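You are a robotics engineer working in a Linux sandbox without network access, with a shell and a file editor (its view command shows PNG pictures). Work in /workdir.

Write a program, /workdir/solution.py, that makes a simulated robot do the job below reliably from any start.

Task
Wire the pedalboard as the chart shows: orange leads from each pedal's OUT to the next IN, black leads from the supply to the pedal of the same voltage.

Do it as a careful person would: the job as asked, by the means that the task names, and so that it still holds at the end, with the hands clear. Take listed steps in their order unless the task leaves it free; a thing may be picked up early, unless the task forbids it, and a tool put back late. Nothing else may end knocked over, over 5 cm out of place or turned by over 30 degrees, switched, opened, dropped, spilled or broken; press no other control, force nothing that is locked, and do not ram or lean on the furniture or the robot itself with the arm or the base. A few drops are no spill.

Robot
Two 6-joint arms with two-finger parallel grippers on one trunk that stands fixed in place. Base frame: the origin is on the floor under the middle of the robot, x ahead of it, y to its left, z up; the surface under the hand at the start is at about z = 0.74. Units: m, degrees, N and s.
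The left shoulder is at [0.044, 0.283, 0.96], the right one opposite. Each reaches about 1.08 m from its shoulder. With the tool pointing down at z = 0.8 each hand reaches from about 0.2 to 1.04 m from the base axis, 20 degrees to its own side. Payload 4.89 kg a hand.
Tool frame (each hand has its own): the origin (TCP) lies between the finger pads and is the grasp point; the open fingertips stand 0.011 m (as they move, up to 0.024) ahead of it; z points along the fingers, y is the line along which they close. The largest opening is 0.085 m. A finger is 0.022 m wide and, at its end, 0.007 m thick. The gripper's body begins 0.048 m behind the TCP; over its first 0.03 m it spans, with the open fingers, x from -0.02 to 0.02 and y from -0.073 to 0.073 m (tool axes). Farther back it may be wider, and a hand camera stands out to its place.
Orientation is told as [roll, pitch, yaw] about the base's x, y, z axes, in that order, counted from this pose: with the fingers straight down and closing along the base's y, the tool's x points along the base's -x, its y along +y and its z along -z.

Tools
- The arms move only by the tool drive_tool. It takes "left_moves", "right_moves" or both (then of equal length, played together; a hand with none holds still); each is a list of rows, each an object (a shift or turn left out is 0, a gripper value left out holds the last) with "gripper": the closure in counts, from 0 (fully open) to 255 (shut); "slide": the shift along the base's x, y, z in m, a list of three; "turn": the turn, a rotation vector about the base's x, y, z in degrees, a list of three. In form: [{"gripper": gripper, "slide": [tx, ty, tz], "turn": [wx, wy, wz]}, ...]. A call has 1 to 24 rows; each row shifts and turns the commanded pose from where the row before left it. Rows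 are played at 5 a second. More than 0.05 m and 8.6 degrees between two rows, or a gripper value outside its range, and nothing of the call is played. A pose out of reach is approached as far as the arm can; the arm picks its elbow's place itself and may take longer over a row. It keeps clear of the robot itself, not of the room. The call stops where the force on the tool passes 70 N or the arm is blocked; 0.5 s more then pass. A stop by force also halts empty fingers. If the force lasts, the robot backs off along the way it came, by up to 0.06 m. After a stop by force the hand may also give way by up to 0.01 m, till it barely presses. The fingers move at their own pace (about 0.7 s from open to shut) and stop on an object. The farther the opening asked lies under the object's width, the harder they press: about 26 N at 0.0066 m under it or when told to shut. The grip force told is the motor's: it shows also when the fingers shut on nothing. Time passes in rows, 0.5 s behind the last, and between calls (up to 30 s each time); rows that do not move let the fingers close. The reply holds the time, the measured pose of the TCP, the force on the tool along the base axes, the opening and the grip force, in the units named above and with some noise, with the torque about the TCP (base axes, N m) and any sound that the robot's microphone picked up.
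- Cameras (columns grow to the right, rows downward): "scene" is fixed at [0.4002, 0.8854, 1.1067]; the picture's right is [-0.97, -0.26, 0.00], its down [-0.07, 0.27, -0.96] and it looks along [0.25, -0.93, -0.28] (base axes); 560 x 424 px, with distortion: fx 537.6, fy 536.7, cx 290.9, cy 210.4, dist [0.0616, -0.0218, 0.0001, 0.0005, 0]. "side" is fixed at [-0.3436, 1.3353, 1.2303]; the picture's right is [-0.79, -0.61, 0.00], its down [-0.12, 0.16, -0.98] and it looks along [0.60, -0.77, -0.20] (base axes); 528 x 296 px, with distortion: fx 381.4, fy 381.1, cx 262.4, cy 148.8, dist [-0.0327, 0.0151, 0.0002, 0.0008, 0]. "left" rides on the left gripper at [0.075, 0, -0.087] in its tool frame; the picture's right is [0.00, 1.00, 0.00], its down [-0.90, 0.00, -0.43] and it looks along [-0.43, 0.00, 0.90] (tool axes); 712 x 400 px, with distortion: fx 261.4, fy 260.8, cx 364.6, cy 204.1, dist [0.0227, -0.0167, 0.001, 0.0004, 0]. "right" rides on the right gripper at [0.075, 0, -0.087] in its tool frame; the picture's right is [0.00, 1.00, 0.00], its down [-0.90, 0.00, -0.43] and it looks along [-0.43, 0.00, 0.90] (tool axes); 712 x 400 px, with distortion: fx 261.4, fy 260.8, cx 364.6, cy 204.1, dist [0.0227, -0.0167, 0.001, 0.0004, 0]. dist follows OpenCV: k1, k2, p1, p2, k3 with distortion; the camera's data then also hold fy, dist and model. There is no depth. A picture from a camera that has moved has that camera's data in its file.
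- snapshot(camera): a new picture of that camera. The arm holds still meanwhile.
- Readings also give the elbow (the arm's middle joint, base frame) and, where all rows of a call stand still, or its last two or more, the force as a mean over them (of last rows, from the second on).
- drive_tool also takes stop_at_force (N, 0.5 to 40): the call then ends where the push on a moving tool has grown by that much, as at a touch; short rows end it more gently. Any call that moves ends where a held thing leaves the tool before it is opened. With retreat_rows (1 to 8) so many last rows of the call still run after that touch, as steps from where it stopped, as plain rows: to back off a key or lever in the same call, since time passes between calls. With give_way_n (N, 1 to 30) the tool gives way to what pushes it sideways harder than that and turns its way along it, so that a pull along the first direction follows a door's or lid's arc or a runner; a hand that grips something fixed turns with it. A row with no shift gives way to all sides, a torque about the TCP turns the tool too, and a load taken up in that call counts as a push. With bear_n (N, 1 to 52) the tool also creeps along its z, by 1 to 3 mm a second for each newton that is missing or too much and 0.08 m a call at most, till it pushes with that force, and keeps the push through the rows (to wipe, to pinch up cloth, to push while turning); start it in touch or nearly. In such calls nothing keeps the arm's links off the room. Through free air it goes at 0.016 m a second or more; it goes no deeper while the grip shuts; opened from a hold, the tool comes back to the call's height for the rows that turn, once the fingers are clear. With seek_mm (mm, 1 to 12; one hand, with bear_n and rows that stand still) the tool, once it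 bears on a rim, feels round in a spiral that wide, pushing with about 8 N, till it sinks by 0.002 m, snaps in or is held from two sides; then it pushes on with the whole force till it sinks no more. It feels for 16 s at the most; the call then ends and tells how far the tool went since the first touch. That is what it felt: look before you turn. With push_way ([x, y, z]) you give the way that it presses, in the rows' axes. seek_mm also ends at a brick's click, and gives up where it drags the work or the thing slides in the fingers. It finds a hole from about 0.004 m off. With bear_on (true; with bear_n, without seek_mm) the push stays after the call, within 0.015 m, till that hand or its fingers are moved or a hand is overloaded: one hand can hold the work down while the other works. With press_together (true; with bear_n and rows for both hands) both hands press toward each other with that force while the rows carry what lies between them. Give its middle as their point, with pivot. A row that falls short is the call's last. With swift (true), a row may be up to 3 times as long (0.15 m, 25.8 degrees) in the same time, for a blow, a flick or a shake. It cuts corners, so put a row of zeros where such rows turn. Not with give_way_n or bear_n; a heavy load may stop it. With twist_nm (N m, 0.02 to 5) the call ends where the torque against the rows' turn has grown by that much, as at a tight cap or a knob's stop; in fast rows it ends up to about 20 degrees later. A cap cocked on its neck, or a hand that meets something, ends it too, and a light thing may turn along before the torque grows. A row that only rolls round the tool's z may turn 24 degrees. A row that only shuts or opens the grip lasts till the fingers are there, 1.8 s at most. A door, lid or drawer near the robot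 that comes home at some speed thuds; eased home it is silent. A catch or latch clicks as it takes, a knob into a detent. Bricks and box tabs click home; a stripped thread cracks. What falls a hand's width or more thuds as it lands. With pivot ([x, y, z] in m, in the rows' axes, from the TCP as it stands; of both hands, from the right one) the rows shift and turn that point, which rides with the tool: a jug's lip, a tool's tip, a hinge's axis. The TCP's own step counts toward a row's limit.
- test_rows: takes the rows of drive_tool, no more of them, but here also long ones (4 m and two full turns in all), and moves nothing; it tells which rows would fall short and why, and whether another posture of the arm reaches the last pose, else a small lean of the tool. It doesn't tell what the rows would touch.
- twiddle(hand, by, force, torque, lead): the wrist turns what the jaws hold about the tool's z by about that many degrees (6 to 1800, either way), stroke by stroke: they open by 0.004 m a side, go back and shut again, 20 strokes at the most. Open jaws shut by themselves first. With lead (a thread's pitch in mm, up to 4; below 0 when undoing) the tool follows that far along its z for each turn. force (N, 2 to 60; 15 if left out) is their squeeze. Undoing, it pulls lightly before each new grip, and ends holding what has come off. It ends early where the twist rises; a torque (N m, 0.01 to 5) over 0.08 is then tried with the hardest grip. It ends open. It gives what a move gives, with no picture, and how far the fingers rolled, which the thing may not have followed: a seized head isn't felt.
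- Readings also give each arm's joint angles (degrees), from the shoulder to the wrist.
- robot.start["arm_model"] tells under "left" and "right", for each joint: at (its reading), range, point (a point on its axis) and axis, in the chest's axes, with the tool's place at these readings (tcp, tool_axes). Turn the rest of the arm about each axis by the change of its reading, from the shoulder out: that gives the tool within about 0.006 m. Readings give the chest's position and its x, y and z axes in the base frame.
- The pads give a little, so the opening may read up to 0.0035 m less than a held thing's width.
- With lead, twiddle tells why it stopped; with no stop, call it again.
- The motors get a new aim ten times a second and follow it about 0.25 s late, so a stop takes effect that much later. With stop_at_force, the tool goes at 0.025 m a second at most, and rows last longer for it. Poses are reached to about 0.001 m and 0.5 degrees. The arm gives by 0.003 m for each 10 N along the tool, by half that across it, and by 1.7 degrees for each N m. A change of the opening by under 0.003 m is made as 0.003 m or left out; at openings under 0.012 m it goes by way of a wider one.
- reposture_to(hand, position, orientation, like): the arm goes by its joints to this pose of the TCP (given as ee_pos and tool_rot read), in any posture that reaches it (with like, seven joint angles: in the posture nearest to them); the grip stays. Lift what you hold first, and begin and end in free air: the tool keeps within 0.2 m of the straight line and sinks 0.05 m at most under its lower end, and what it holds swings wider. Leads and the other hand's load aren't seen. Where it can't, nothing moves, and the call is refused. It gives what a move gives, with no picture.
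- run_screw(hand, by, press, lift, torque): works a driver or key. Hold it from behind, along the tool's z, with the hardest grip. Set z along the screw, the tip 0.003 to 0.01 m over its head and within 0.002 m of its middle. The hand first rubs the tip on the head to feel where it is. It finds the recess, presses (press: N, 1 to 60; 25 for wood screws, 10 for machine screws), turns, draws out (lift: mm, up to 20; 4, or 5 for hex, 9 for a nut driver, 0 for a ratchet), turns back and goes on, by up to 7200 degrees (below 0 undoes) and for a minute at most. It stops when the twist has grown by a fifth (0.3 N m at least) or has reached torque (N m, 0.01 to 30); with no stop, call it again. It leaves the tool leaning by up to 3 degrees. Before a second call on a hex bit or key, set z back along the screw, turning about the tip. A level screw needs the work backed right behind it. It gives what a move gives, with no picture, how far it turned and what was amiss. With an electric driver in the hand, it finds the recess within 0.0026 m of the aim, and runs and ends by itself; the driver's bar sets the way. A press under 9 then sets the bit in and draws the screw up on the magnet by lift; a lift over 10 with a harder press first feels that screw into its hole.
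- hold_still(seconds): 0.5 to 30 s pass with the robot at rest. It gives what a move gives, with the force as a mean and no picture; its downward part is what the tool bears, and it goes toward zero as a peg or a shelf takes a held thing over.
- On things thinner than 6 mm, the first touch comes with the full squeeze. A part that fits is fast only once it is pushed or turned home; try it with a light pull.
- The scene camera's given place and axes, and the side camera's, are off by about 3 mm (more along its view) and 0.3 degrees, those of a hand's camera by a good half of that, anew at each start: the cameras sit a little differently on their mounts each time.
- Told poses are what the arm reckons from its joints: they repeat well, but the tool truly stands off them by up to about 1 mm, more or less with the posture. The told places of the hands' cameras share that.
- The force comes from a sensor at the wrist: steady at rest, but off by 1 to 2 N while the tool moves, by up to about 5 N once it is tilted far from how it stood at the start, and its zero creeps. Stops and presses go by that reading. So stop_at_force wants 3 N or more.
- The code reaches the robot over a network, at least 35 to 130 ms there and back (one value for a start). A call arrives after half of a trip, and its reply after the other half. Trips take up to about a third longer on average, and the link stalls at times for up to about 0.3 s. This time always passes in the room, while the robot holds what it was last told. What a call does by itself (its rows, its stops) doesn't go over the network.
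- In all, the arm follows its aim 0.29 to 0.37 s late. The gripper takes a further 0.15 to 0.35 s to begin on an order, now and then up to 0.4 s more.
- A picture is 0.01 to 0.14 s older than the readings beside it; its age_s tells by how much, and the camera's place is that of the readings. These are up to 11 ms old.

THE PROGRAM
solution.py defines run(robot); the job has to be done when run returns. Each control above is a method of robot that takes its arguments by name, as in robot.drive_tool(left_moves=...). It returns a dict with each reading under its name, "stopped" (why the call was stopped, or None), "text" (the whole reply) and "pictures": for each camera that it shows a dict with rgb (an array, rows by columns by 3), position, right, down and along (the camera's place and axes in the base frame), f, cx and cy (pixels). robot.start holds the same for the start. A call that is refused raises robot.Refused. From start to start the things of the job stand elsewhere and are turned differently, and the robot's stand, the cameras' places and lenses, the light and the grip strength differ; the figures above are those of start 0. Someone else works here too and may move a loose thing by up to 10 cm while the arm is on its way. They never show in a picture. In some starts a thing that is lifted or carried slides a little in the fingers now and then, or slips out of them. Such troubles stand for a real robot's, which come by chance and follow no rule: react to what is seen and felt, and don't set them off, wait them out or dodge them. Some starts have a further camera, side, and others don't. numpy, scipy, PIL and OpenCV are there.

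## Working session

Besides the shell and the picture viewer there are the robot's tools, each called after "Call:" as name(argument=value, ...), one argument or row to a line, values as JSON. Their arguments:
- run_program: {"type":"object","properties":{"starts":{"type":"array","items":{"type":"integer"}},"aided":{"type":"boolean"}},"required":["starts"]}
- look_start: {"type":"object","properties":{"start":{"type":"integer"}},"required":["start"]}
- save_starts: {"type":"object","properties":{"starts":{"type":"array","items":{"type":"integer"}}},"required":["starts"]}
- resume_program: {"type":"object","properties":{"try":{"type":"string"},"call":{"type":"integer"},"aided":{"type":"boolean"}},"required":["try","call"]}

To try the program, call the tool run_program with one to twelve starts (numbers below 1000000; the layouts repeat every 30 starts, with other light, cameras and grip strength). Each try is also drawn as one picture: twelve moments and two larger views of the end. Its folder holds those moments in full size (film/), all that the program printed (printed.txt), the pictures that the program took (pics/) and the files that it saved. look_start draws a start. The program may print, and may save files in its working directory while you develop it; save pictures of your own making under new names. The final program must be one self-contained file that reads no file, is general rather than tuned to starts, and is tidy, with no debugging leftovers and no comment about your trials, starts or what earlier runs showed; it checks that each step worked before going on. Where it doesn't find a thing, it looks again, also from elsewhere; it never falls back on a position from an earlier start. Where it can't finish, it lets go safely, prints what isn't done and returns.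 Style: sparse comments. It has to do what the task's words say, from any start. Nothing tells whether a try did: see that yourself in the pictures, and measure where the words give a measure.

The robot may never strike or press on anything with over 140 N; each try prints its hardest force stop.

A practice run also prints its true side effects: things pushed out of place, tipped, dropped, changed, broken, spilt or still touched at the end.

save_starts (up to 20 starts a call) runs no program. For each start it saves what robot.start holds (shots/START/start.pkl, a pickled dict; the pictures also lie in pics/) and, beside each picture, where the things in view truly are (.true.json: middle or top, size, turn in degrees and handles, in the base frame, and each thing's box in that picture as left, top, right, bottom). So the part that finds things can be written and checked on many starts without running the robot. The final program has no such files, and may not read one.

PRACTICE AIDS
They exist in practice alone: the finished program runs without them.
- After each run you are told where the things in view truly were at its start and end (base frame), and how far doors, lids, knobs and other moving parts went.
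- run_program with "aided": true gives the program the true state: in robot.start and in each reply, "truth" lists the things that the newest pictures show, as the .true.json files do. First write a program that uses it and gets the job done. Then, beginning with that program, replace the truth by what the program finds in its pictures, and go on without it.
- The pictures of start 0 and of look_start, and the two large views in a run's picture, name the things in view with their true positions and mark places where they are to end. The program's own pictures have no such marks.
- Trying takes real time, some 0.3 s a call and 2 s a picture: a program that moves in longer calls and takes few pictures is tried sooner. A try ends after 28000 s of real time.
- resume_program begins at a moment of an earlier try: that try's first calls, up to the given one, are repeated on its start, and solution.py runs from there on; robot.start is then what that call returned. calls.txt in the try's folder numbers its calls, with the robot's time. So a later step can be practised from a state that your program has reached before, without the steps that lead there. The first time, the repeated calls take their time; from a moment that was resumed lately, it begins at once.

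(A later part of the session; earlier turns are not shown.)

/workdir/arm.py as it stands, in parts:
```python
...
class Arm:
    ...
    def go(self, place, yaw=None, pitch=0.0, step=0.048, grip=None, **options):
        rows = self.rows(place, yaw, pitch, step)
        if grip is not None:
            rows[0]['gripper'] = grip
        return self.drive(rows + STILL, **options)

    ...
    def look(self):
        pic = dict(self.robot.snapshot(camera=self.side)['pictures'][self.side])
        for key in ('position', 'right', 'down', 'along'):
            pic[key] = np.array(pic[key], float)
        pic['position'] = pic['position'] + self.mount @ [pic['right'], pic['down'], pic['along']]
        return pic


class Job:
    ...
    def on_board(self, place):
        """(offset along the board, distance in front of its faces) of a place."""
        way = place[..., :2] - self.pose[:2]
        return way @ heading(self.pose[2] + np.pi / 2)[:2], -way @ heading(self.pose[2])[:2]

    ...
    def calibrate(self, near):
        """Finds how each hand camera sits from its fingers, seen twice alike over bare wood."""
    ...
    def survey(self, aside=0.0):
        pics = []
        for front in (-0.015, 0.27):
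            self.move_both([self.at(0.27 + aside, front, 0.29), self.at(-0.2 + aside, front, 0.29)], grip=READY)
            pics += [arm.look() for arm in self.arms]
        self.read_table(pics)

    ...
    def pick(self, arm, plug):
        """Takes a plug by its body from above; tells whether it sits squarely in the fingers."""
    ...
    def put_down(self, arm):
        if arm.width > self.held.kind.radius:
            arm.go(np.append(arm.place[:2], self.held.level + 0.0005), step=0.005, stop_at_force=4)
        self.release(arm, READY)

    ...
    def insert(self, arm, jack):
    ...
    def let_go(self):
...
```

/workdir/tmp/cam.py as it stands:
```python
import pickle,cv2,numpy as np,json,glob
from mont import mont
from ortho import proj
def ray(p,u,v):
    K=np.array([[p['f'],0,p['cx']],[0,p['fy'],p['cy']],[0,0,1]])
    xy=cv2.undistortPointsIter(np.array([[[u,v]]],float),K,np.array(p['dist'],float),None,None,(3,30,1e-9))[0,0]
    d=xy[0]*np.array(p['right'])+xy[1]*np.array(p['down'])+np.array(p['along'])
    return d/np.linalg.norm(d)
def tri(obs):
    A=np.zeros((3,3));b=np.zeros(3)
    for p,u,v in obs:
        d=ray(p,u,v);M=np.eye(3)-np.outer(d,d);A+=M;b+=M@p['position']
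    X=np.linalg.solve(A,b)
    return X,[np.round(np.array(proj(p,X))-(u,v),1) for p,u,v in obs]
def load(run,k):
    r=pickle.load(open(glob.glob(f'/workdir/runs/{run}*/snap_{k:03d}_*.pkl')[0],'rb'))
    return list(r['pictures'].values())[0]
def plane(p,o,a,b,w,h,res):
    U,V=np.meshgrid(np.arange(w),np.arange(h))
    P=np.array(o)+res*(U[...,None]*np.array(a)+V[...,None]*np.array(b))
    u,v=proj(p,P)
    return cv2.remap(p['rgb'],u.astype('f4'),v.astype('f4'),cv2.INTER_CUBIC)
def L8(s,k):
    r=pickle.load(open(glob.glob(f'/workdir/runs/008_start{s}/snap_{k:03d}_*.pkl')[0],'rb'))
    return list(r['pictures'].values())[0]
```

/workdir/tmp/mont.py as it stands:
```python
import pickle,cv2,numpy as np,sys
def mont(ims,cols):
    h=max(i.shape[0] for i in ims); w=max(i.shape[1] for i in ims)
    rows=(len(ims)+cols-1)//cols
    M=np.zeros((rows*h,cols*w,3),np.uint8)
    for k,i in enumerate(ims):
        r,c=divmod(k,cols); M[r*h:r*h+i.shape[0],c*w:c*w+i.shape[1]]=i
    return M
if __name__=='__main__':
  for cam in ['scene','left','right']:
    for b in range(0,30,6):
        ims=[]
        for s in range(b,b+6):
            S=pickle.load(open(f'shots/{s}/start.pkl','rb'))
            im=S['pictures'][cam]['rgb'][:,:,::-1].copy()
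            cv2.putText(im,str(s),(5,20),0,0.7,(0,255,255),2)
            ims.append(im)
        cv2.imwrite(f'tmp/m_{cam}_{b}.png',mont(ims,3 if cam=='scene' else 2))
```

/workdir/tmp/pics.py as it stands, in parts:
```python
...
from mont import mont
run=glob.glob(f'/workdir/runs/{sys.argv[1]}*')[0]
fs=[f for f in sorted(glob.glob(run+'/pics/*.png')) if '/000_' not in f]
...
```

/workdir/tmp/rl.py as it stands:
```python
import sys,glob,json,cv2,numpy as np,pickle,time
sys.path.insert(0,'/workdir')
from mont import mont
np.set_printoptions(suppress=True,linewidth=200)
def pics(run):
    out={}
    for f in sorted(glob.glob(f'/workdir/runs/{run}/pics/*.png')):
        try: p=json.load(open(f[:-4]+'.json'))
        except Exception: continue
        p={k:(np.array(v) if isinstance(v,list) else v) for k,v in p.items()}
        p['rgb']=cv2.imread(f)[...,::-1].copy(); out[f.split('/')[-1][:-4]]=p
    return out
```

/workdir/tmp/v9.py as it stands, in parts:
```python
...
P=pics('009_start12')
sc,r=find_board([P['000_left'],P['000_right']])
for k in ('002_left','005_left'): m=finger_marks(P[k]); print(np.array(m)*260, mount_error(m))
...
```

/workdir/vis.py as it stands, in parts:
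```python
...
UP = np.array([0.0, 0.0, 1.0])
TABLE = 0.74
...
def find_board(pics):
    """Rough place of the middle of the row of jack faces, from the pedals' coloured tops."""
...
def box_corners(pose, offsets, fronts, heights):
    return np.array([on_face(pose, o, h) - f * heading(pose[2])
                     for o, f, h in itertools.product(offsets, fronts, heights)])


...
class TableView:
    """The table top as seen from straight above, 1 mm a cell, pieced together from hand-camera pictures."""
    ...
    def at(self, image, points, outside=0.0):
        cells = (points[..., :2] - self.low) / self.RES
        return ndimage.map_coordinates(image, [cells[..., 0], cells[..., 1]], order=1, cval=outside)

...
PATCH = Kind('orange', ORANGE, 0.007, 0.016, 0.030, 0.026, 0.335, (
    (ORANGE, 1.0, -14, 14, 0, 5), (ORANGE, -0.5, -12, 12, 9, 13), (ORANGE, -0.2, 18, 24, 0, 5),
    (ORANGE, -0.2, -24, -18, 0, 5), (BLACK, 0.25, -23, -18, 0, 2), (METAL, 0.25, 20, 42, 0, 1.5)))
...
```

View /workdir/tmp/a.png

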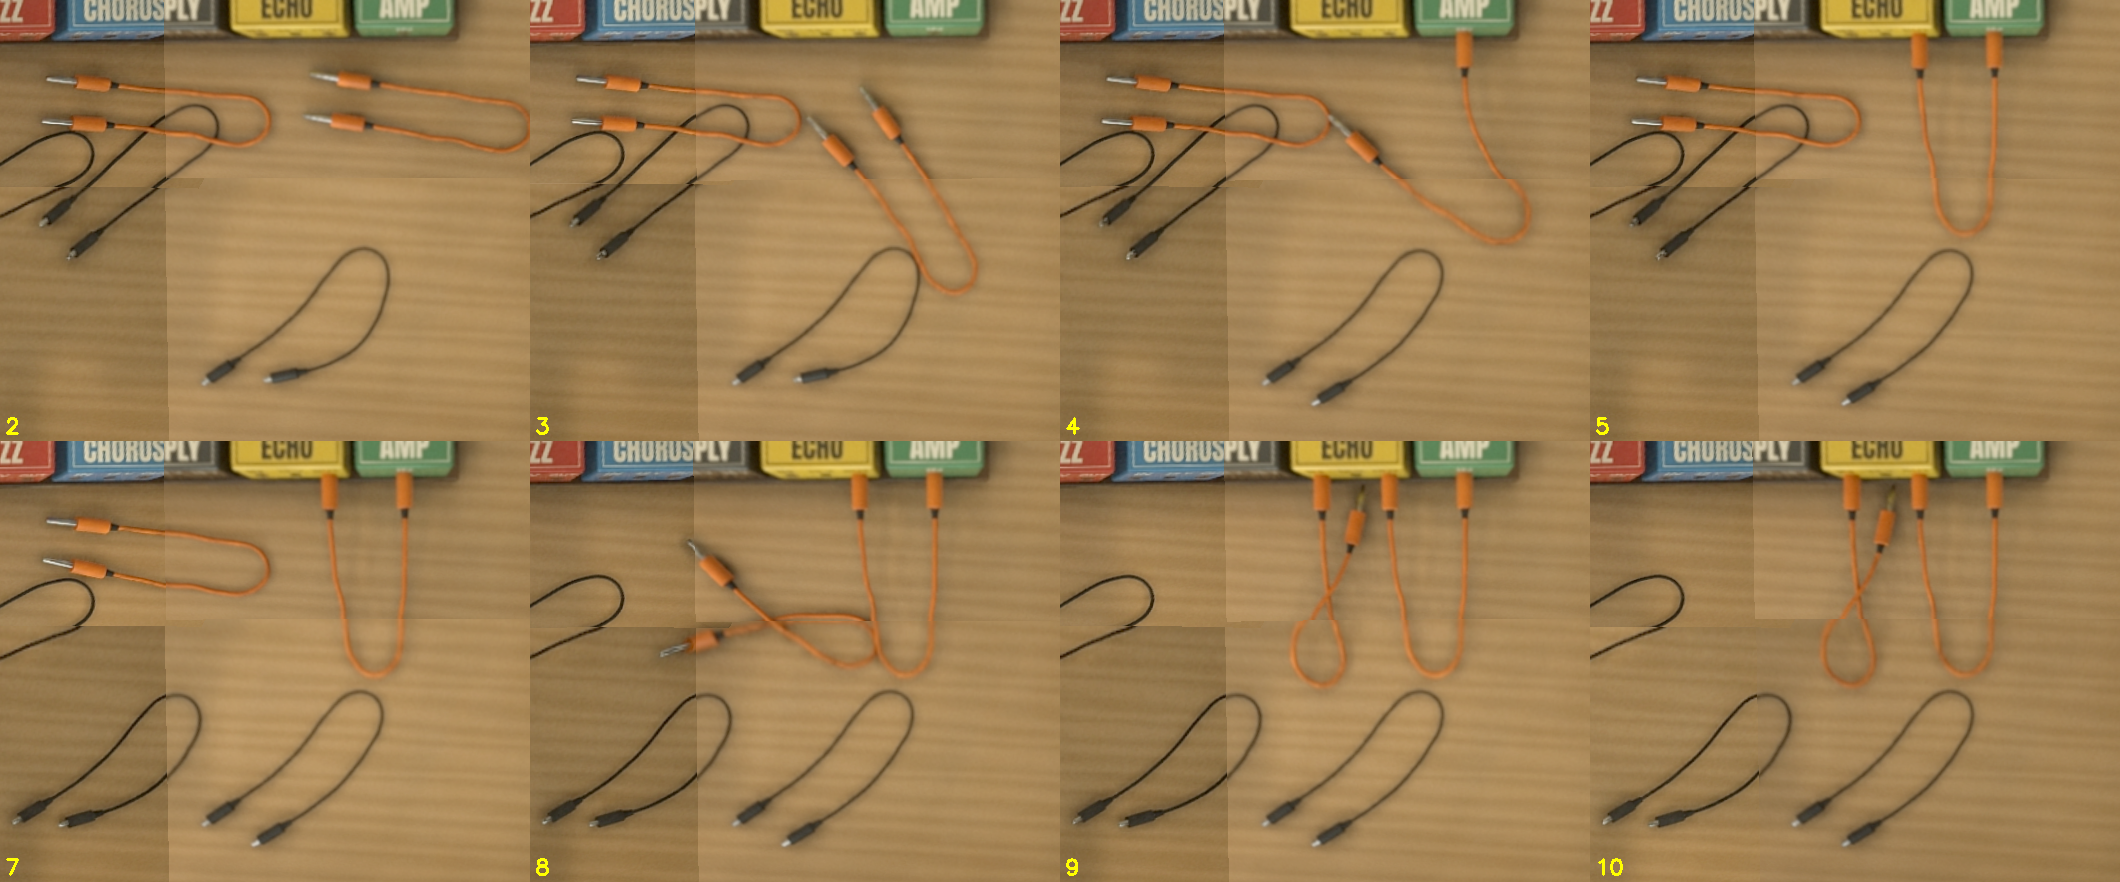

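```bash
cd /workdir && cat exp2.py && cat runs/013_start4/printed.txt | cut -c1-400 && cat runs/012_start4/printed.txt | cut -c1-400; cat tmp/ds.py; python3 - <<'EOF'
import json
t=json.load(open('/workdir/shots/4/pics/000_left.true.json'))
print(json.dumps(t)[:1500])
EOF
```

```text
def faces(j, tag):
    pics = []
    for offsets in ((0.17, -0.17),):
        j.move_both([j.at(o, 0.08, 0.115) for o in offsets], np.radians(-35), grip=OPEN)
        pics = [a.look() for a in j.arms]
    print(tag, [fit_board([p], j.pose)[0].round(4) for p in pics])

def run(robot):
    np.set_printoptions(suppress=True)
    j = Job(robot)
    j.pose = find_board([robot.start['pictures'][a.side] for a in j.arms])[1]
    faces(j, 'before')
    j.survey()
    lead = sorted(j.leads[PATCH], key=lambda l: j.on_board(l.ends[0].place)[0])[-1]
    p = max(lead.ends, key=lambda e: j.on_board(e.place)[1])
    arm = j.arms[0]
    j.pick(arm, p)
    el = np.radians(ELEV)
    way = np.cos(el) * heading(j.pose[2] + np.pi / 2) + np.sin(el) * UP
    if ELEV < 40: arm.shift(0.02 * UP, step=0.01)
    out = []
    for k in range(LEN):
        ok = arm.shift(0.02 * way, step=0.005, stop_at_force=25)
        out.append(str(arm.read('ft_force').round().astype(int).tolist()).replace(' ', '') + ('' if ok else 'S'))
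        if k % 4 == 3: robot.snapshot(camera='scene')
        if not ok or arm.width < 0.005: break
    print(' '.join(out), arm.width)
    arm.go(j.at(0.36, 0.12, 0.09), step=0.02, stop_at_force=8)
    j.put_down(arm)
    faces(j, 'after')
    j.survey()
before [array([ 0.6905, -0.0268, -0.037 ]), array([ 0.6933, -0.0289, -0.038 ])]
  pick left beside 0.032 z 0.0004 width 0.0141 flip 0
[4,-7,-4] [5,-10,-8] [5,-9,-9] [5,-8,-9] [4,-6,-9] [4,-5,-9] [4,-5,-8] [4,-4,-11] [4,-3,-7] [0,0,-1] [1,-1,-2] [0,0,-2] [1,-1,-1] 0.0141
after [array([ 0.6881, -0.0264, -0.0238]), array([ 0.6917, -0.0289, -0.0282])]
before [array([ 0.6903, -0.0268, -0.0368]), array([ 0.6933, -0.0288, -0.0377])]
  pick left beside 0.032 z -0.0008 width 0.0141 flip 0
[5,-11,-5] [5,-12,-5] [5,-10,-4] [5,-11,-5] [6,-11,-6] [5,-11,-4] [1,0,-1] [0,0,-1] [1,0,-1] [1,-1,-2] 0.0136
after [array([ 0.6881, -0.027 , -0.0254]), array([ 0.6911, -0.0288, -0.026 ])]
from cam import *
import sys,time,json,glob
sys.path.insert(0,'..')
from vis import *
np.set_printoptions(suppress=True,linewidth=200)
def A(p,t=None):
    p={k:(np.array(v) if isinstance(v,list) else v) for k,v in p.items()}
    if t is not None: p['position']=p['position']+t@np.array([p['right'],p['down'],p['along']])
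    return p
def data(s):
    P={}
    for ks in ((1,3,5,7,9,11),(2,4,6,8,10,12)):
        m=np.array([finger_marks(A(L8(s,k))) for k in ks[:5]])
        t=mount_error(np.nanmedian(m,0))
        for k in ks: P[k]=A(L8(s,k),t)
    sc,r=find_board([P[3],P[4]])
    return P,r
def truth(s):
    T={}
    for f in glob.glob(f'../shots/{s}/pics/*.true.json'):
        for t in json.load(open(f))['things']:
            if 'plug' in t['name']: T[(t['name'],)+tuple(t['centre'])]=t
    return list(T.values())
if __name__=='__main__':
    D={}
    for s in range(12):
        P,r=data(s)
        a,b=fit_board([P[5],P[7]],r),fit_board([P[6],P[10]],r)
        print(s,a[0].round(4),a[1],b[0].round(4),b[1],(r-a[0]).round(3))
        D[s]=(P,(a[0]+b[0])/2)
    pickle.dump(D,open('D.pkl','wb'))
{"time_s": 0.0, "things": [{"name": "patch lead", "centre": [0.746, 0.256, 0.743], "corners": [[0.69, 0.321, 0.747], [0.763, 0.187, 0.742], [0.792, 0.202, 0.742], [0.728, 0.34, 0.747]], "top_z": 0.747, "box": [384, 175, 445, 225]}, {"name": "patch plug", "centre": [0.675, 0.351, 0.747], "size": [0.014, 0.014, 0.072], "yaw": 34.0, "tilt": 90, "foot_top_z": [0.74, 0.754], "box": [435, 156, 481, 178]}, {"name": "patch plug", "centre": [0.713, 0.37, 0.747], "size": [0.014, 0.014, 0.072], "yaw": -155.0, "tilt": 90, "foot_top_z": [0.74, 0.754], "box": [444, 179, 488, 199]}, {"name": "patch lead", "centre": [0.648, -0.039, 0.743], "corners": [[0.606, 0.036, 0.747], [0.651, -0.11, 0.742], [0.682, -0.101, 0.742], [0.647, 0.047, 0.747]], "top_z": 0.747, "box": [155, 120, 257, 173]}, {"name": "patch plug", "centre": [0.597, 0.068, 0.747], "size": [0.014, 0.014, 0.072], "yaw": 23.0, "tilt": 90, "foot_top_z": [0.74, 0.754], "box": [244, 105, 292, 124]}, {"name": "patch plug", "centre": [0.638, 0.08, 0.747], "size":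 [0.014, 0.014, 0.072], "yaw": 159.0, "tilt": 90, "foot_top_z": [0.74, 0.754], "box": [256, 135, 303, 152]}, {"name": "patch lead", "centre": [0.635, -0.354, 0.743], "corners": [[0.602, -0.275, 0.747], [0.63, -0.425, 0.742], [0.662, -0.419, 0.742], [0.644, -0.269, 0.747]], "top_z": 0.747, "box": [-28, 118, 51, 165]}, {"name": "patch plug", "centre": [0.597, -0.241, 0.747], "size": [0.014, 0.014, 0.072], "yaw": 16.0, "tilt": 90, "foot_top_z": [0.74, 0.754], "box": [31, 109, 77, 1
```

```bash
cd /workdir && python3 - <<'EOF'
import sys,glob,cv2
sys.path.insert(0,'tmp')
from mont import mont
ims=[]
for r in ['013_start4','013_start22','012_start4']:
    fs=sorted(glob.glob(f'runs/{r}/film/*.png'))
    print(fs)
    for f in fs[5:12:2]:
        im=cv2.imread(f); ims.append(cv2.resize(im,(480,360)))
cv2.imwrite('tmp/a.png',mont(ims,4))
EOF
```

```text
['runs/013_start4/film/00_0s.png', 'runs/013_start4/film/01_7s.png', 'runs/013_start4/film/02_15s.png', 'runs/013_start4/film/03_26s.png', 'runs/013_start4/film/04_27s.png', 'runs/013_start4/film/05_33s.png', 'runs/013_start4/film/06_33s.png', 'runs/013_start4/film/07_39s.png', 'runs/013_start4/film/08_39s.png', 'runs/013_start4/film/09_55s.png', 'runs/013_start4/film/10_62s.png', 'runs/013_start4/film/11_66s.png']
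['runs/013_start22/film/00_0s.png', 'runs/013_start22/film/01_5s.png', 'runs/013_start22/film/02_17s.png', 'runs/013_start22/film/03_23s.png', 'runs/013_start22/film/04_27s.png', 'runs/013_start22/film/05_33s.png', 'runs/013_start22/film/06_40s.png', 'runs/013_start22/film/07_40s.png', 'runs/013_start22/film/08_51s.png', 'runs/013_start22/film/09_56s.png', 'runs/013_start22/film/10_67s.png', 'runs/013_start22/film/11_67s.png']
['runs/012_start4/film/00_0s.png', 'runs/012_start4/film/01_7s.png', 'runs/012_start4/film/02_15s.png', 'runs/012_start4/film/03_21s.png', 'runs/012_start4/film/04_27s.png', 'runs/012_start4/film/05_29s.png', 'runs/012_start4/film/06_36s.png', 'runs/012_start4/film/07_49s.png', 'runs/012_start4/film/08_54s.png', 'runs/012_start4/film/09_60s.png', 'runs/012_start4/film/10_65s.png', 'runs/012_start4/film/11_65s.png']
```

View /workdir/tmp/a.png

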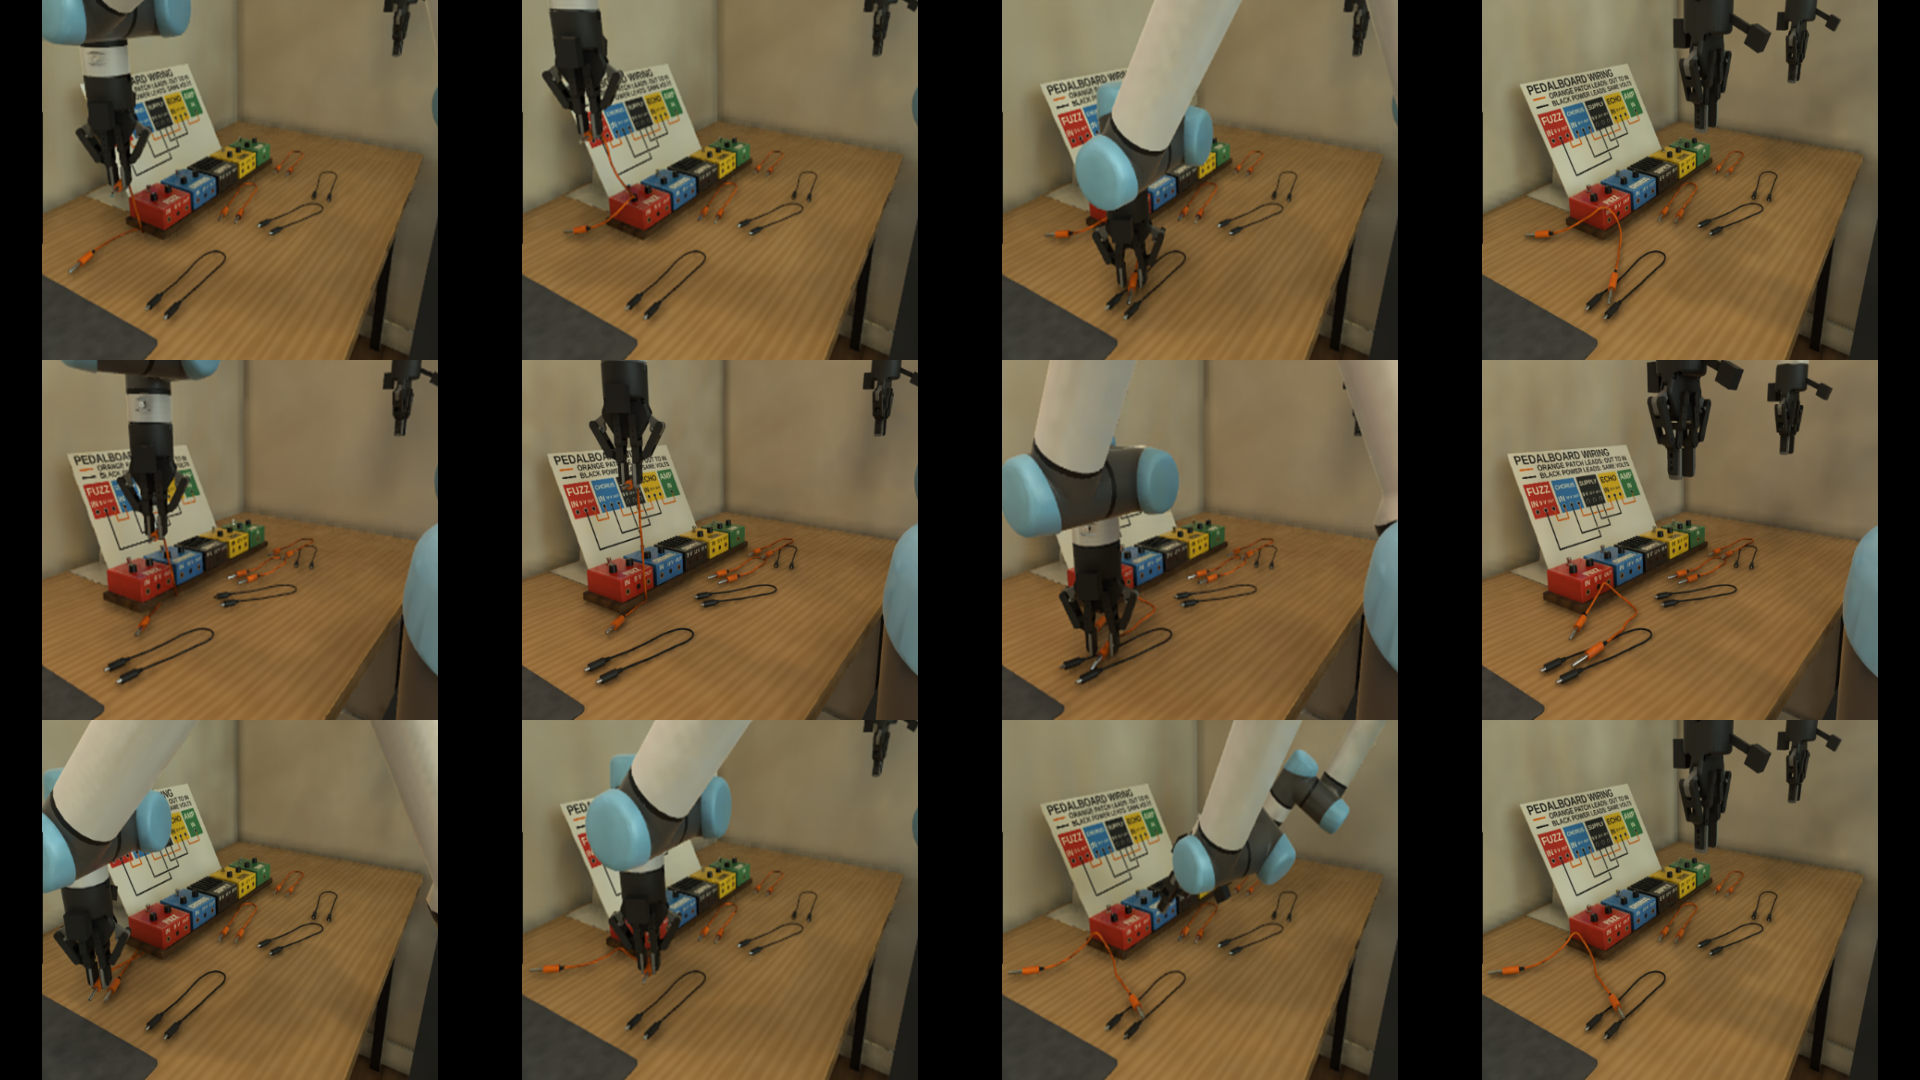

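```bash
cd /workdir && cat > exp3.py <<'EOF'

def other_end(j, arm, robot):
    r = robot.snapshot(camera='scene')
    T = r['truth']
    T = T['things'] if isinstance(T, dict) else T
    plugs = [t for t in T if t['name'] == 'patch plug']
    leads = [t for t in T if t['name'] == 'patch lead']
    if not leads: return '?'
    me = arm.place - 0.017 * UP
    lead = min(leads, key=lambda t: min(np.linalg.norm(np.array(t['corners'][i]) - me) for i in (0, -1)))
    tail = max((np.array(lead['corners'][i]) for i in (0, -1)), key=lambda c: np.linalg.norm(c - me))
    p = min(plugs, key=lambda t: np.linalg.norm(t['centre'] - tail))
    c = np.array(p['centre']); d = c - tail
    if np.linalg.norm(d) > 0.05: return '?'
    o, f = j.on_board(tail + d * 0.026 / np.linalg.norm(d)); ho, hf = j.on_board(arm.place)
    return f'({ho*100:.0f},{hf*100:.0f})>{o*100:.0f},{f*100:.0f},z{(c[2]-TABLE)*100:.0f},y{np.degrees(np.arctan2(d[1], d[0])):.0f},p{np.degrees(np.arcsin(d[2]/np.linalg.norm(d))):.0f}'

def run(robot):
    np.set_printoptions(suppress=True)
    j = Job(robot)
    j.pose = find_board([robot.start['pictures'][a.side] for a in j.arms])[1]
    j.calibrate(max(j.pose[0] - 0.38, 0.3))
    j.survey()
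    leads = sorted(j.leads[PATCH], key=lambda l: j.on_board(l.ends[0].place)[0])
    for k, goal, H in ((1, 0.075, 0.2), (0, -0.2, 0.3), (2, 0.3, 0.4)):
        lead = leads[k]
        p = max(lead.ends, key=lambda e: j.on_board(e.place)[1])
        arm = j.arms[k == 0]
        try:
            j.pick(arm, p)
        except Setback as e:
            print(e); j.let_go(); continue
        arm.look()
        out = []
        o, f = j.on_board(arm.place)
        for h in np.arange(0.1, H + 0.01, 0.1):
            arm.go(j.at(o, f + 0.02, h), step=0.02, stop_at_force=16)
            out.append(other_end(j, arm, robot))
        arm.look()
        arm.go(j.at(goal, 0.25, H), j.pose[2], step=0.02, stop_at_force=8)
        out.append(other_end(j, arm, robot))
        arm.go(j.at(goal, 0.25, H / 2), j.pose[2], step=0.02, stop_at_force=8)
        out.append(other_end(j, arm, robot))
        arm.go(j.at(goal, 0.2, 0.076), j.pose[2], step=0.02, stop_at_force=8)
        out.append(other_end(j, arm, robot))
        arm.go(j.at(goal, 0.1, 0.076), j.pose[2], step=0.02, stop_at_force=8)
        out.append(other_end(j, arm, robot))
        arm.look()
        print(H, *out)
        j.put_down(arm)
    j.survey()
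EOF
cat vis.py arm.py exp3.py > solution.py
```

```text
(no output)
```

Call:
run_program(
  starts=[0,3,4,6,22,29],
  aided=true,
)

```text
start 0: the program ran to its end; ended at 188 s after 101 calls; force stops 0; side effects: none; picture: runs/014_start0/film.png
truly, at the start (base frame, m): patch lead middle [0.714, 0.265, 0.743]; patch plug middle [0.716, 0.38, 0.747], turned 1.0 degrees; patch plug middle [0.758, 0.378, 0.747], turned 4.0 degrees; patch lead middle [0.679, -0.027, 0.748]; patch plug middle [0.665, 0.09, 0.747], turned -170.0 degrees; patch plug middle [0.712, 0.08, 0.748], turned 173.0 degrees; patch lead middle [0.666, -0.303, 0.743]; patch plug middle [0.654, -0.185, 0.747], turned 3.0 degrees; patch plug middle [0.696, -0.188, 0.747], turned 142.0 degrees; power lead middle [0.48, 0.108, 0.743]; power plug middle [0.524, 0.207, 0.746], turned -9.0 degrees; power plug middle [0.559, 0.183, 0.746], turned -30.0 degrees; power lead middle [0.62, -0.055, 0.743]; power plug middle [0.55, 0.029, 0.746], turned 40.0 degrees; power plug middle [0.587, 0.048, 0.746], turned -162.0 degrees; power lead middle [0.444, -0.201, 0.743]
truly, at the end (base frame, m): patch lead middle [0.516, 0.363, 0.744]; patch plug middle [0.66, 0.338, 0.747], turned 92.0 degrees; patch plug middle [0.476, 0.225, 0.747], turned -167.0 degrees; patch lead middle [0.521, 0.117, 0.747]; patch plug middle [0.646, 0.117, 0.747], turned 101.0 degrees; patch plug middle [0.611, 0.202, 0.747], turned 123.0 degrees; patch lead middle [0.486, -0.107, 0.744]; patch plug middle [0.621, -0.161, 0.747], turned 51.0 degrees; patch plug middle [0.441, -0.241, 0.747], turned 2.0 degrees; power lead middle [0.48, 0.11, 0.743]; power plug middle [0.524, 0.207, 0.746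], turned -34.0 degrees; power plug middle [0.56, 0.186, 0.746], turned 131.0 degrees; power lead middle [0.62, -0.055, 0.743]; power plug middle [0.55, 0.029, 0.746], turned 40.0 degrees; power plug middle [0.587, 0.048, 0.746], turned -156.0 degrees; power lead middle [0.446, -0.202, 0.742]
  pick left beside 0.031 z -0.0006 width 0.014 flip 0
0.2 ? ? ? ? ? (8,10)>34,4,z1,y87,p0
  pick right beside 0.032 z -0.0007 width 0.014 flip 0
0.3 ? ? ? ? ? ? ?
  pick left beside 0.032 z 0.0001 width 0.014 flip 0
0.4 ? ? ? (33,6)>34,6,z38,y88,p0 (30,25)>30,33,z4,y-82,p-78 ? ? ?

start 3: the program ran to its end; ended at 186 s after 99 calls; force stops 0; side effects: none; picture: runs/014_start3/film.png
truly, at the start (base frame, m): patch lead middle [0.586, 0.09, 0.743]; patch plug middle [0.591, 0.208, 0.747], turned -2.0 degrees; patch plug middle [0.632, 0.199, 0.747], turned 124.0 degrees; patch lead middle [0.604, -0.057, 0.743]; patch plug middle [0.592, 0.061, 0.747], turned -1.0 degrees; patch plug middle [0.634, 0.058, 0.747], turned 147.0 degrees; patch lead middle [0.6, -0.305, 0.743]; patch plug middle [0.593, -0.186, 0.747], turned 1.0 degrees; patch plug middle [0.635, -0.191, 0.747], turned 138.0 degrees; power lead middle [0.551, 0.216, 0.742]; power plug middle [0.508, 0.313, 0.746], turned 127.0 degrees; power plug middle [0.548, 0.327, 0.746], turned 21.0 degrees; power lead middle [0.467, -0.096, 0.743]; power plug middle [0.5, 0.007, 0.746], turned -9.0 degrees; power plug middle [0.537, -0.013, 0.746], turned -16.0 degrees; power lead middle [0.474, -0.303, 0.743]
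truly, at the end (base frame, m): patch lead middle [0.44, 0.287, 0.745]; patch plug middle [0.579, 0.293, 0.748], turned 158.0 degrees; patch plug middle [0.488, 0.165, 0.747], turned -31.0 degrees; patch lead middle [0.493, 0.017, 0.746]; patch plug middle [0.571, 0.077, 0.747], turned -93.0 degrees; patch plug middle [0.614, 0.057, 0.747], turned -56.0 degrees; patch lead middle [0.464, -0.174, 0.744]; patch plug middle [0.594, -0.213, 0.747], turned 65.0 degrees; patch plug middle [0.499, -0.292, 0.747], turned 38.0 degrees; power lead middle [0.552, 0.22, 0.742]; power plug middle [0.51, 0.316, 0.746], turned -162.0 degrees; power plug middle [0.552, 0.331, 0.747], turned 165.0 degrees; power lead middle [0.467, -0.096, 0.743]; power plug middle [0.5, 0.007, 0.746], turned 117.0 degrees; power plug middle [0.537, -0.013, 0.746], turned 139.0 degrees; power lead middle [0.475, -0.303, 0.743]
  pick left beside 0.014 z 0.0006 width 0.014 flip 0
0.2 ? ? ? (8,25)>5,7,z1,y37,p-8 ? ?
  pick right beside 0.032 z 0.0003 width 0.014 flip 0
0.3 ? ? ? ? ? ? ?
  pick left beside 0.011 z 0.0000 width 0.014 flip 0
0.4 ? ? ? ? (30,25)>29,33,z4,y-45,p-88 ? ? ?

start 4: the program ran to its end; ended at 192 s after 103 calls; force stops 0; side effects: none; picture: runs/014_start4/film.png
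truly, at the start (base frame, m): patch lead middle [0.746, 0.256, 0.743]; patch plug middle [0.675, 0.351, 0.747], turned 34.0 degrees; patch plug middle [0.713, 0.37, 0.747], turned -155.0 degrees; patch lead middle [0.648, -0.039, 0.743]; patch plug middle [0.597, 0.068, 0.747], turned 23.0 degrees; patch plug middle [0.638, 0.08, 0.747], turned 159.0 degrees; patch lead middle [0.635, -0.354, 0.743]; patch plug middle [0.597, -0.241, 0.747], turned 16.0 degrees; patch plug middle [0.639, -0.235, 0.747], turned 155.0 degrees; power lead middle [0.56, 0.284, 0.743]; power plug middle [0.537, 0.39, 0.746], turned 27.0 degrees; power plug middle [0.579, 0.391, 0.746], turned 7.0 degrees; power lead middle [0.47, -0.029, 0.743]; power plug middle [0.488, 0.078, 0.746], turned 6.0 degrees; power plug middle [0.527, 0.064, 0.746], turned -15.0 degrees; power lead middle [0.474, -0.245, 0.743]
truly, at the end (base frame, m): patch lead middle [0.468, 0.265, 0.753]; patch plug middle [0.608, 0.28, 0.749], turned 148.0 degrees; patch plug middle [0.546, 0.192, 0.747], turned -108.0 degrees; patch lead middle [0.472, 0.053, 0.749]; patch plug middle [0.598, 0.052, 0.748], turned 123.0 degrees; patch plug middle [0.557, -0.036, 0.747], turned 57.0 degrees; patch lead middle [0.456, -0.192, 0.747]; patch plug middle [0.59, -0.222, 0.747], turned 78.0 degrees; patch plug middle [0.492, -0.31, 0.747], turned 38.0 degrees; power lead middle [0.56, 0.29, 0.743]; power plug middle [0.537, 0.39, 0.746], turned 9.0 degrees; power plug middle [0.58, 0.402, 0.746], turned 12.0 degrees; power lead middle [0.465, -0.028, 0.742]; power plug middle [0.488, 0.078, 0.746], turned 49.0 degrees; power plug middle [0.519, 0.064, 0.746], turned 108.0 degrees; power lead middle [0.474, -0.245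, 0.742]
  pick left beside 0.031 z 0.0005 width 0.0141 flip 0
0.2 (8,11)>10,5,z1,y97,p0 (8,11)>10,5,z1,y92,p-8 ? ? ? ?
  pick right beside 0.031 z -0.0001 width 0.0141 flip 0
0.3 (-23,10)>-22,4,z1,y92,p0 (-23,10)>-22,4,z1,y85,p-9 ? ? ? ? ?
  pick left beside 0.033 z 0.0001 width 0.0141 flip 0
0.4 (37,4)>39,-1,z1,y114,p0 (37,4)>39,-13,z1,y76,p0 ? (37,4)>37,4,z38,y120,p0 ? ? ? ?

start 6: the program ran to its end; ended at 185 s after 99 calls; force stops 0; side effects: none; picture: runs/014_start6/film.png
truly, at the start (base frame, m): patch lead middle [0.745, 0.209, 0.743]; patch plug middle [0.714, 0.324, 0.747], turned 171.0 degrees; patch plug middle [0.756, 0.327, 0.747], turned 173.0 degrees; patch lead middle [0.671, -0.16, 0.743]; patch plug middle [0.653, -0.047, 0.747], turned 14.0 degrees; patch plug middle [0.695, -0.047, 0.747], turned 83.0 degrees; patch lead middle [0.671, -0.35, 0.745]; patch plug middle [0.655, -0.232, 0.747], turned -122.0 degrees; patch plug middle [0.697, -0.234, 0.747], turned 38.0 degrees; power lead middle [0.595, 0.198, 0.743]; power plug middle [0.545, 0.295, 0.746], turned 43.0 degrees; power plug middle [0.585, 0.306, 0.746], turned 22.0 degrees; power lead middle [0.608, -0.064, 0.743]; power plug middle [0.567, 0.037, 0.746], turned 38.0 degrees; power plug middle [0.608, 0.045, 0.746], turned 28.0 degrees; power lead middle [0.643, -0.341, 0.742]
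truly, at the end (base frame, m): patch lead middle [0.468, 0.242, 0.746]; patch plug middle [0.635, 0.252, 0.75], turned 172.0 degrees; patch plug middle [0.488, 0.231, 0.747], turned 129.0 degrees; patch lead middle [0.497, 0.037, 0.747]; patch plug middle [0.632, 0.021, 0.752], turned -167.0 degrees; patch plug middle [0.546, -0.072, 0.747], turned 38.0 degrees; patch lead middle [0.496, -0.242, 0.747]; patch plug middle [0.627, -0.252, 0.756], turned -171.0 degrees; patch plug middle [0.557, -0.353, 0.747], turned 44.0 degrees; power lead middle [0.595, 0.198, 0.742]; power plug middle [0.545, 0.295, 0.746], turned 18.0 degrees; power plug middle [0.585, 0.307, 0.746], turned 122.0 degrees; power lead middle [0.604, -0.064, 0.743]; power plug middle [0.567, 0.037, 0.746], turned 175.0 degrees; power plug middle [0.606, 0.046, 0.746], turned 7.0 degrees; power lead middle [0.64, -0.342, 0.743]
  pick left beside 0.016 z 0.0001 width 0.014 flip 0
0.2 (-1,9)>-1,2,z1,y90,p0 ? ? ? ? ?
  pick right beside 0.032 z -0.0002 width 0.014 flip 0
0.3 ? ? ? ? ? ? ?
  pick left beside 0.032 z -0.0001 width 0.014 flip 0
0.4 (36,3)>37,-3,z1,y95,p0 (36,3)>37,-3,z1,y97,p0 (36,3)>36,3,z28,y97,p6 ? ? ? ? ?

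start 22: the program ran to its end; ended at 187 s after 101 calls; force stops 0; side effects: none; picture: runs/014_start22/film.png
truly, at the start (base frame, m): patch lead middle [0.677, 0.111, 0.743]; patch plug middle [0.603, 0.203, 0.747], turned 168.0 degrees; patch plug middle [0.639, 0.223, 0.747], turned 43.0 degrees; patch lead middle [0.606, -0.201, 0.743]; patch plug middle [0.595, -0.081, 0.747], turned -8.0 degrees; patch plug middle [0.636, -0.091, 0.747], turned 35.0 degrees; patch lead middle [0.623, -0.412, 0.744]; patch plug middle [0.602, -0.295, 0.747], turned 178.0 degrees; patch plug middle [0.646, -0.295, 0.747], turned 178.0 degrees; power lead middle [0.541, 0.228, 0.743]; power plug middle [0.54, 0.337, 0.746], turned 14.0 degrees; power plug middle [0.581, 0.329, 0.746], turned -5.0 degrees; power lead middle [0.522, -0.055, 0.743]; power plug middle [0.558, 0.048, 0.746], turned -4.0 degrees; power plug middle [0.594, 0.027, 0.746], turned -24.0 degrees; power lead middle [0.566, -0.355, 0.743]
truly, at the end (base frame, m): patch lead middle [0.444, 0.19, 0.761]; patch plug middle [0.604, 0.222, 0.748], turned 113.0 degrees; patch plug middle [0.341, 0.222, 0.747], turned -145.0 degrees; patch lead middle [0.473, -0.013, 0.744]; patch plug middle [0.603, -0.006, 0.747], turned 160.0 degrees; patch plug middle [0.562, -0.09, 0.747], turned 138.0 degrees; patch lead middle [0.476, -0.271, 0.749]; patch plug middle [0.61, -0.277, 0.748], turned 106.0 degrees; patch plug middle [0.538, -0.378, 0.747], turned 49.0 degrees; power lead middle [0.54, 0.228, 0.743]; power plug middle [0.54, 0.337, 0.746], turned 0.0 degrees; power plug middle [0.581, 0.329, 0.746], turned -5.0 degrees; power lead middle [0.524, -0.051, 0.742]; power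 plug middle [0.558, 0.049, 0.746], turned -28.0 degrees; power plug middle [0.595, 0.035, 0.746], turned -11.0 degrees; power lead middle [0.565, -0.355, 0.743]
  pick left beside 0.032 z -0.0002 width 0.0141 flip 0
0.2 (-1,12)>-20,11,z1,y-59,p-9 ? ? ? ? (7,10)>29,5,z1,y120,p0
  pick right beside 0.025 z 0.0004 width 0.0134 flip 0
0.3 ? ? ? ? ? ? ?
  pick left beside 0.032 z -0.0007 width 0.0141 flip 0
0.4 (27,10)>29,5,z1,y119,p0 (27,11)>29,4,z1,y118,p0 (27,10)>30,4,z2,y107,p-23 ? ? ? ? (30,10)>30,34,z1,y112,p0

start 29: the program ran to its end; ended at 185 s after 99 calls; force stops 0; side effects: none; picture: runs/014_start29/film.png
truly, at the start (base frame, m): patch lead middle [0.665, 0.211, 0.743]; patch plug middle [0.601, 0.311, 0.747], turned 44.0 degrees; patch plug middle [0.64, 0.327, 0.747], turned 174.0 degrees; patch lead middle [0.579, -0.11, 0.743]; patch plug middle [0.554, 0.006, 0.747], turned 10.0 degrees; patch plug middle [0.596, 0.007, 0.747], turned 144.0 degrees; patch lead middle [0.571, -0.349, 0.743]; patch plug middle [0.539, -0.234, 0.747], turned 13.0 degrees; patch plug middle [0.581, -0.23, 0.747], turned 147.0 degrees; power lead middle [0.475, 0.168, 0.743]; power plug middle [0.429, 0.266, 0.746], turned 40.0 degrees; power plug middle [0.469, 0.276, 0.746], turned 20.0 degrees; power lead middle [0.468, -0.215, 0.743]; power plug middle [0.43, -0.113, 0.746], turned 19.0 degrees; power plug middle [0.471, -0.106, 0.746], turned 147.0 degrees; power lead middle [0.452, -0.333, 0.743]
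truly, at the end (base frame, m): patch lead middle [0.392, 0.218, 0.752]; patch plug middle [0.541, 0.235, 0.75], turned 144.0 degrees; patch plug middle [0.45, 0.127, 0.747], turned -119.0 degrees; patch lead middle [0.413, 0.006, 0.743]; patch plug middle [0.54, 0.008, 0.747], turned 58.0 degrees; patch plug middle [0.502, -0.077, 0.747], turned -112.0 degrees; patch lead middle [0.414, -0.247, 0.749]; patch plug middle [0.543, -0.267, 0.748], turned 90.0 degrees; patch plug middle [0.469, -0.358, 0.747], turned 41.0 degrees; power lead middle [0.475, 0.168, 0.743]; power plug middle [0.429, 0.266, 0.746], turned -172.0 degrees; power plug middle [0.47, 0.277, 0.746], turned -179.0 degrees; power lead middle [0.468, -0.215, 0.743]; power plug middle [0.43, -0.113, 0.746], turned 19.0 degrees; power plug middle [0.471, -0.106, 0.746], turned 147.0 degrees; power lead middle [0.452, -0.333, 0.743]
  pick left beside 0.032 z -0.0002 width 0.0139 flip 0
0.2 ? ? ? ? ? ?
  pick right beside 0.032 z -0.0003 width 0.0139 flip 0
0.3 ? ? ? ? ? ? ?
  pick left beside 0.032 z 0.0000 width 0.0139 flip 0
0.4 (37,5)>39,-1,z1,y112,p0 (37,5)>38,-12,z1,y75,p0 ? (37,5)>37,5,z38,y114,p2 ? ? ? ?
```

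```bash
cd /workdir && cat > tmp/fin.py <<'EOF'
import sys,glob
sys.path.insert(0,'/workdir/tmp')
from rl import *
from vis import *
def surveys(run):
    P=pics(run)
    pose=find_board([P['000_left'],P['000_right']])[1]
    ks=[k for k in P if not k.startswith('000') and ('left' in k or 'right' in k)]
    hi=lambda k: abs(P[k]['position'][2]-(0.74+0.29+0.087))<0.005
    sv=[];i=0
    while i+3<len(ks):
        if all(hi(k) for k in ks[i:i+4]) and 'left' in ks[i] and 'right' in ks[i+1]: sv.append([P[k] for k in ks[i:i+4]]); i+=4
        else: i+=1
    return pose,sv,P
def draw(pose,s,lo=-0.45,hi=0.48,tag='',sc=1,back=0.04):
    hid=[box_corners(pose,(-0.2,0.2),(-0.1,-0.3),(0,0.001))]
    v=TableView(s,(pose[0]-0.42,pose[1]+lo),(pose[0]+back,pose[1]+hi),hid)
    im=(255*(np.clip(v.rgb,0,255)/255)**0.7).astype('u1')[::-1,::-1,::-1].copy()
    if sc!=1: im=cv2.resize(im,None,fx=sc,fy=sc,interpolation=cv2.INTER_AREA)
    cv2.putText(im,tag,(5,im.shape[0]-8),0,0.6,(0,255,255),2); return im
if __name__=='__main__':
    ims=[]
    for d in sorted(glob.glob(f'/workdir/runs/{sys.argv[1]}*')):
        run=d.split('/')[-1]; pose,sv,P=surveys(run)
        ims.append(draw(pose,sv[-1],tag=run,sc=float(sys.argv[3])))
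    cv2.imwrite('/workdir/tmp/a.png',mont(ims,int(sys.argv[2])))
EOF
python3 tmp/fin.py 014 3 0.6
python3 - <<'EOF'
import sys
sys.path.insert(0,'/workdir/tmp')
from rl import *
ims=[]
for run in ['014_start0','014_start6']:
    P=pics(run)
    ks=[k for k in P if ('left' in k or 'right' in k) and P[k]['position'][2]<0.91]
    print(ks)
    for k in ks:
        im=P[k]['rgb'][...,::-1]; cx=int(P[k]['cx']);cy=int(P[k]['cy'])
        im=im[cy-70:cy+170,cx-60:cx+60]
        ims.append(cv2.resize((255*(im/255.)**0.7).astype('u1'),None,fx=2,fy=2,interpolation=cv2.INTER_CUBIC)[::-1,::-1])
cv2.imwrite('/workdir/tmp/b.png',mont(ims,6))
EOF
```

```text
['025_left', '041_left', '055_right', '073_right', '086_left', '107_left']
['023_left', '039_left', '053_right', '071_right', '084_left', '105_left']
```

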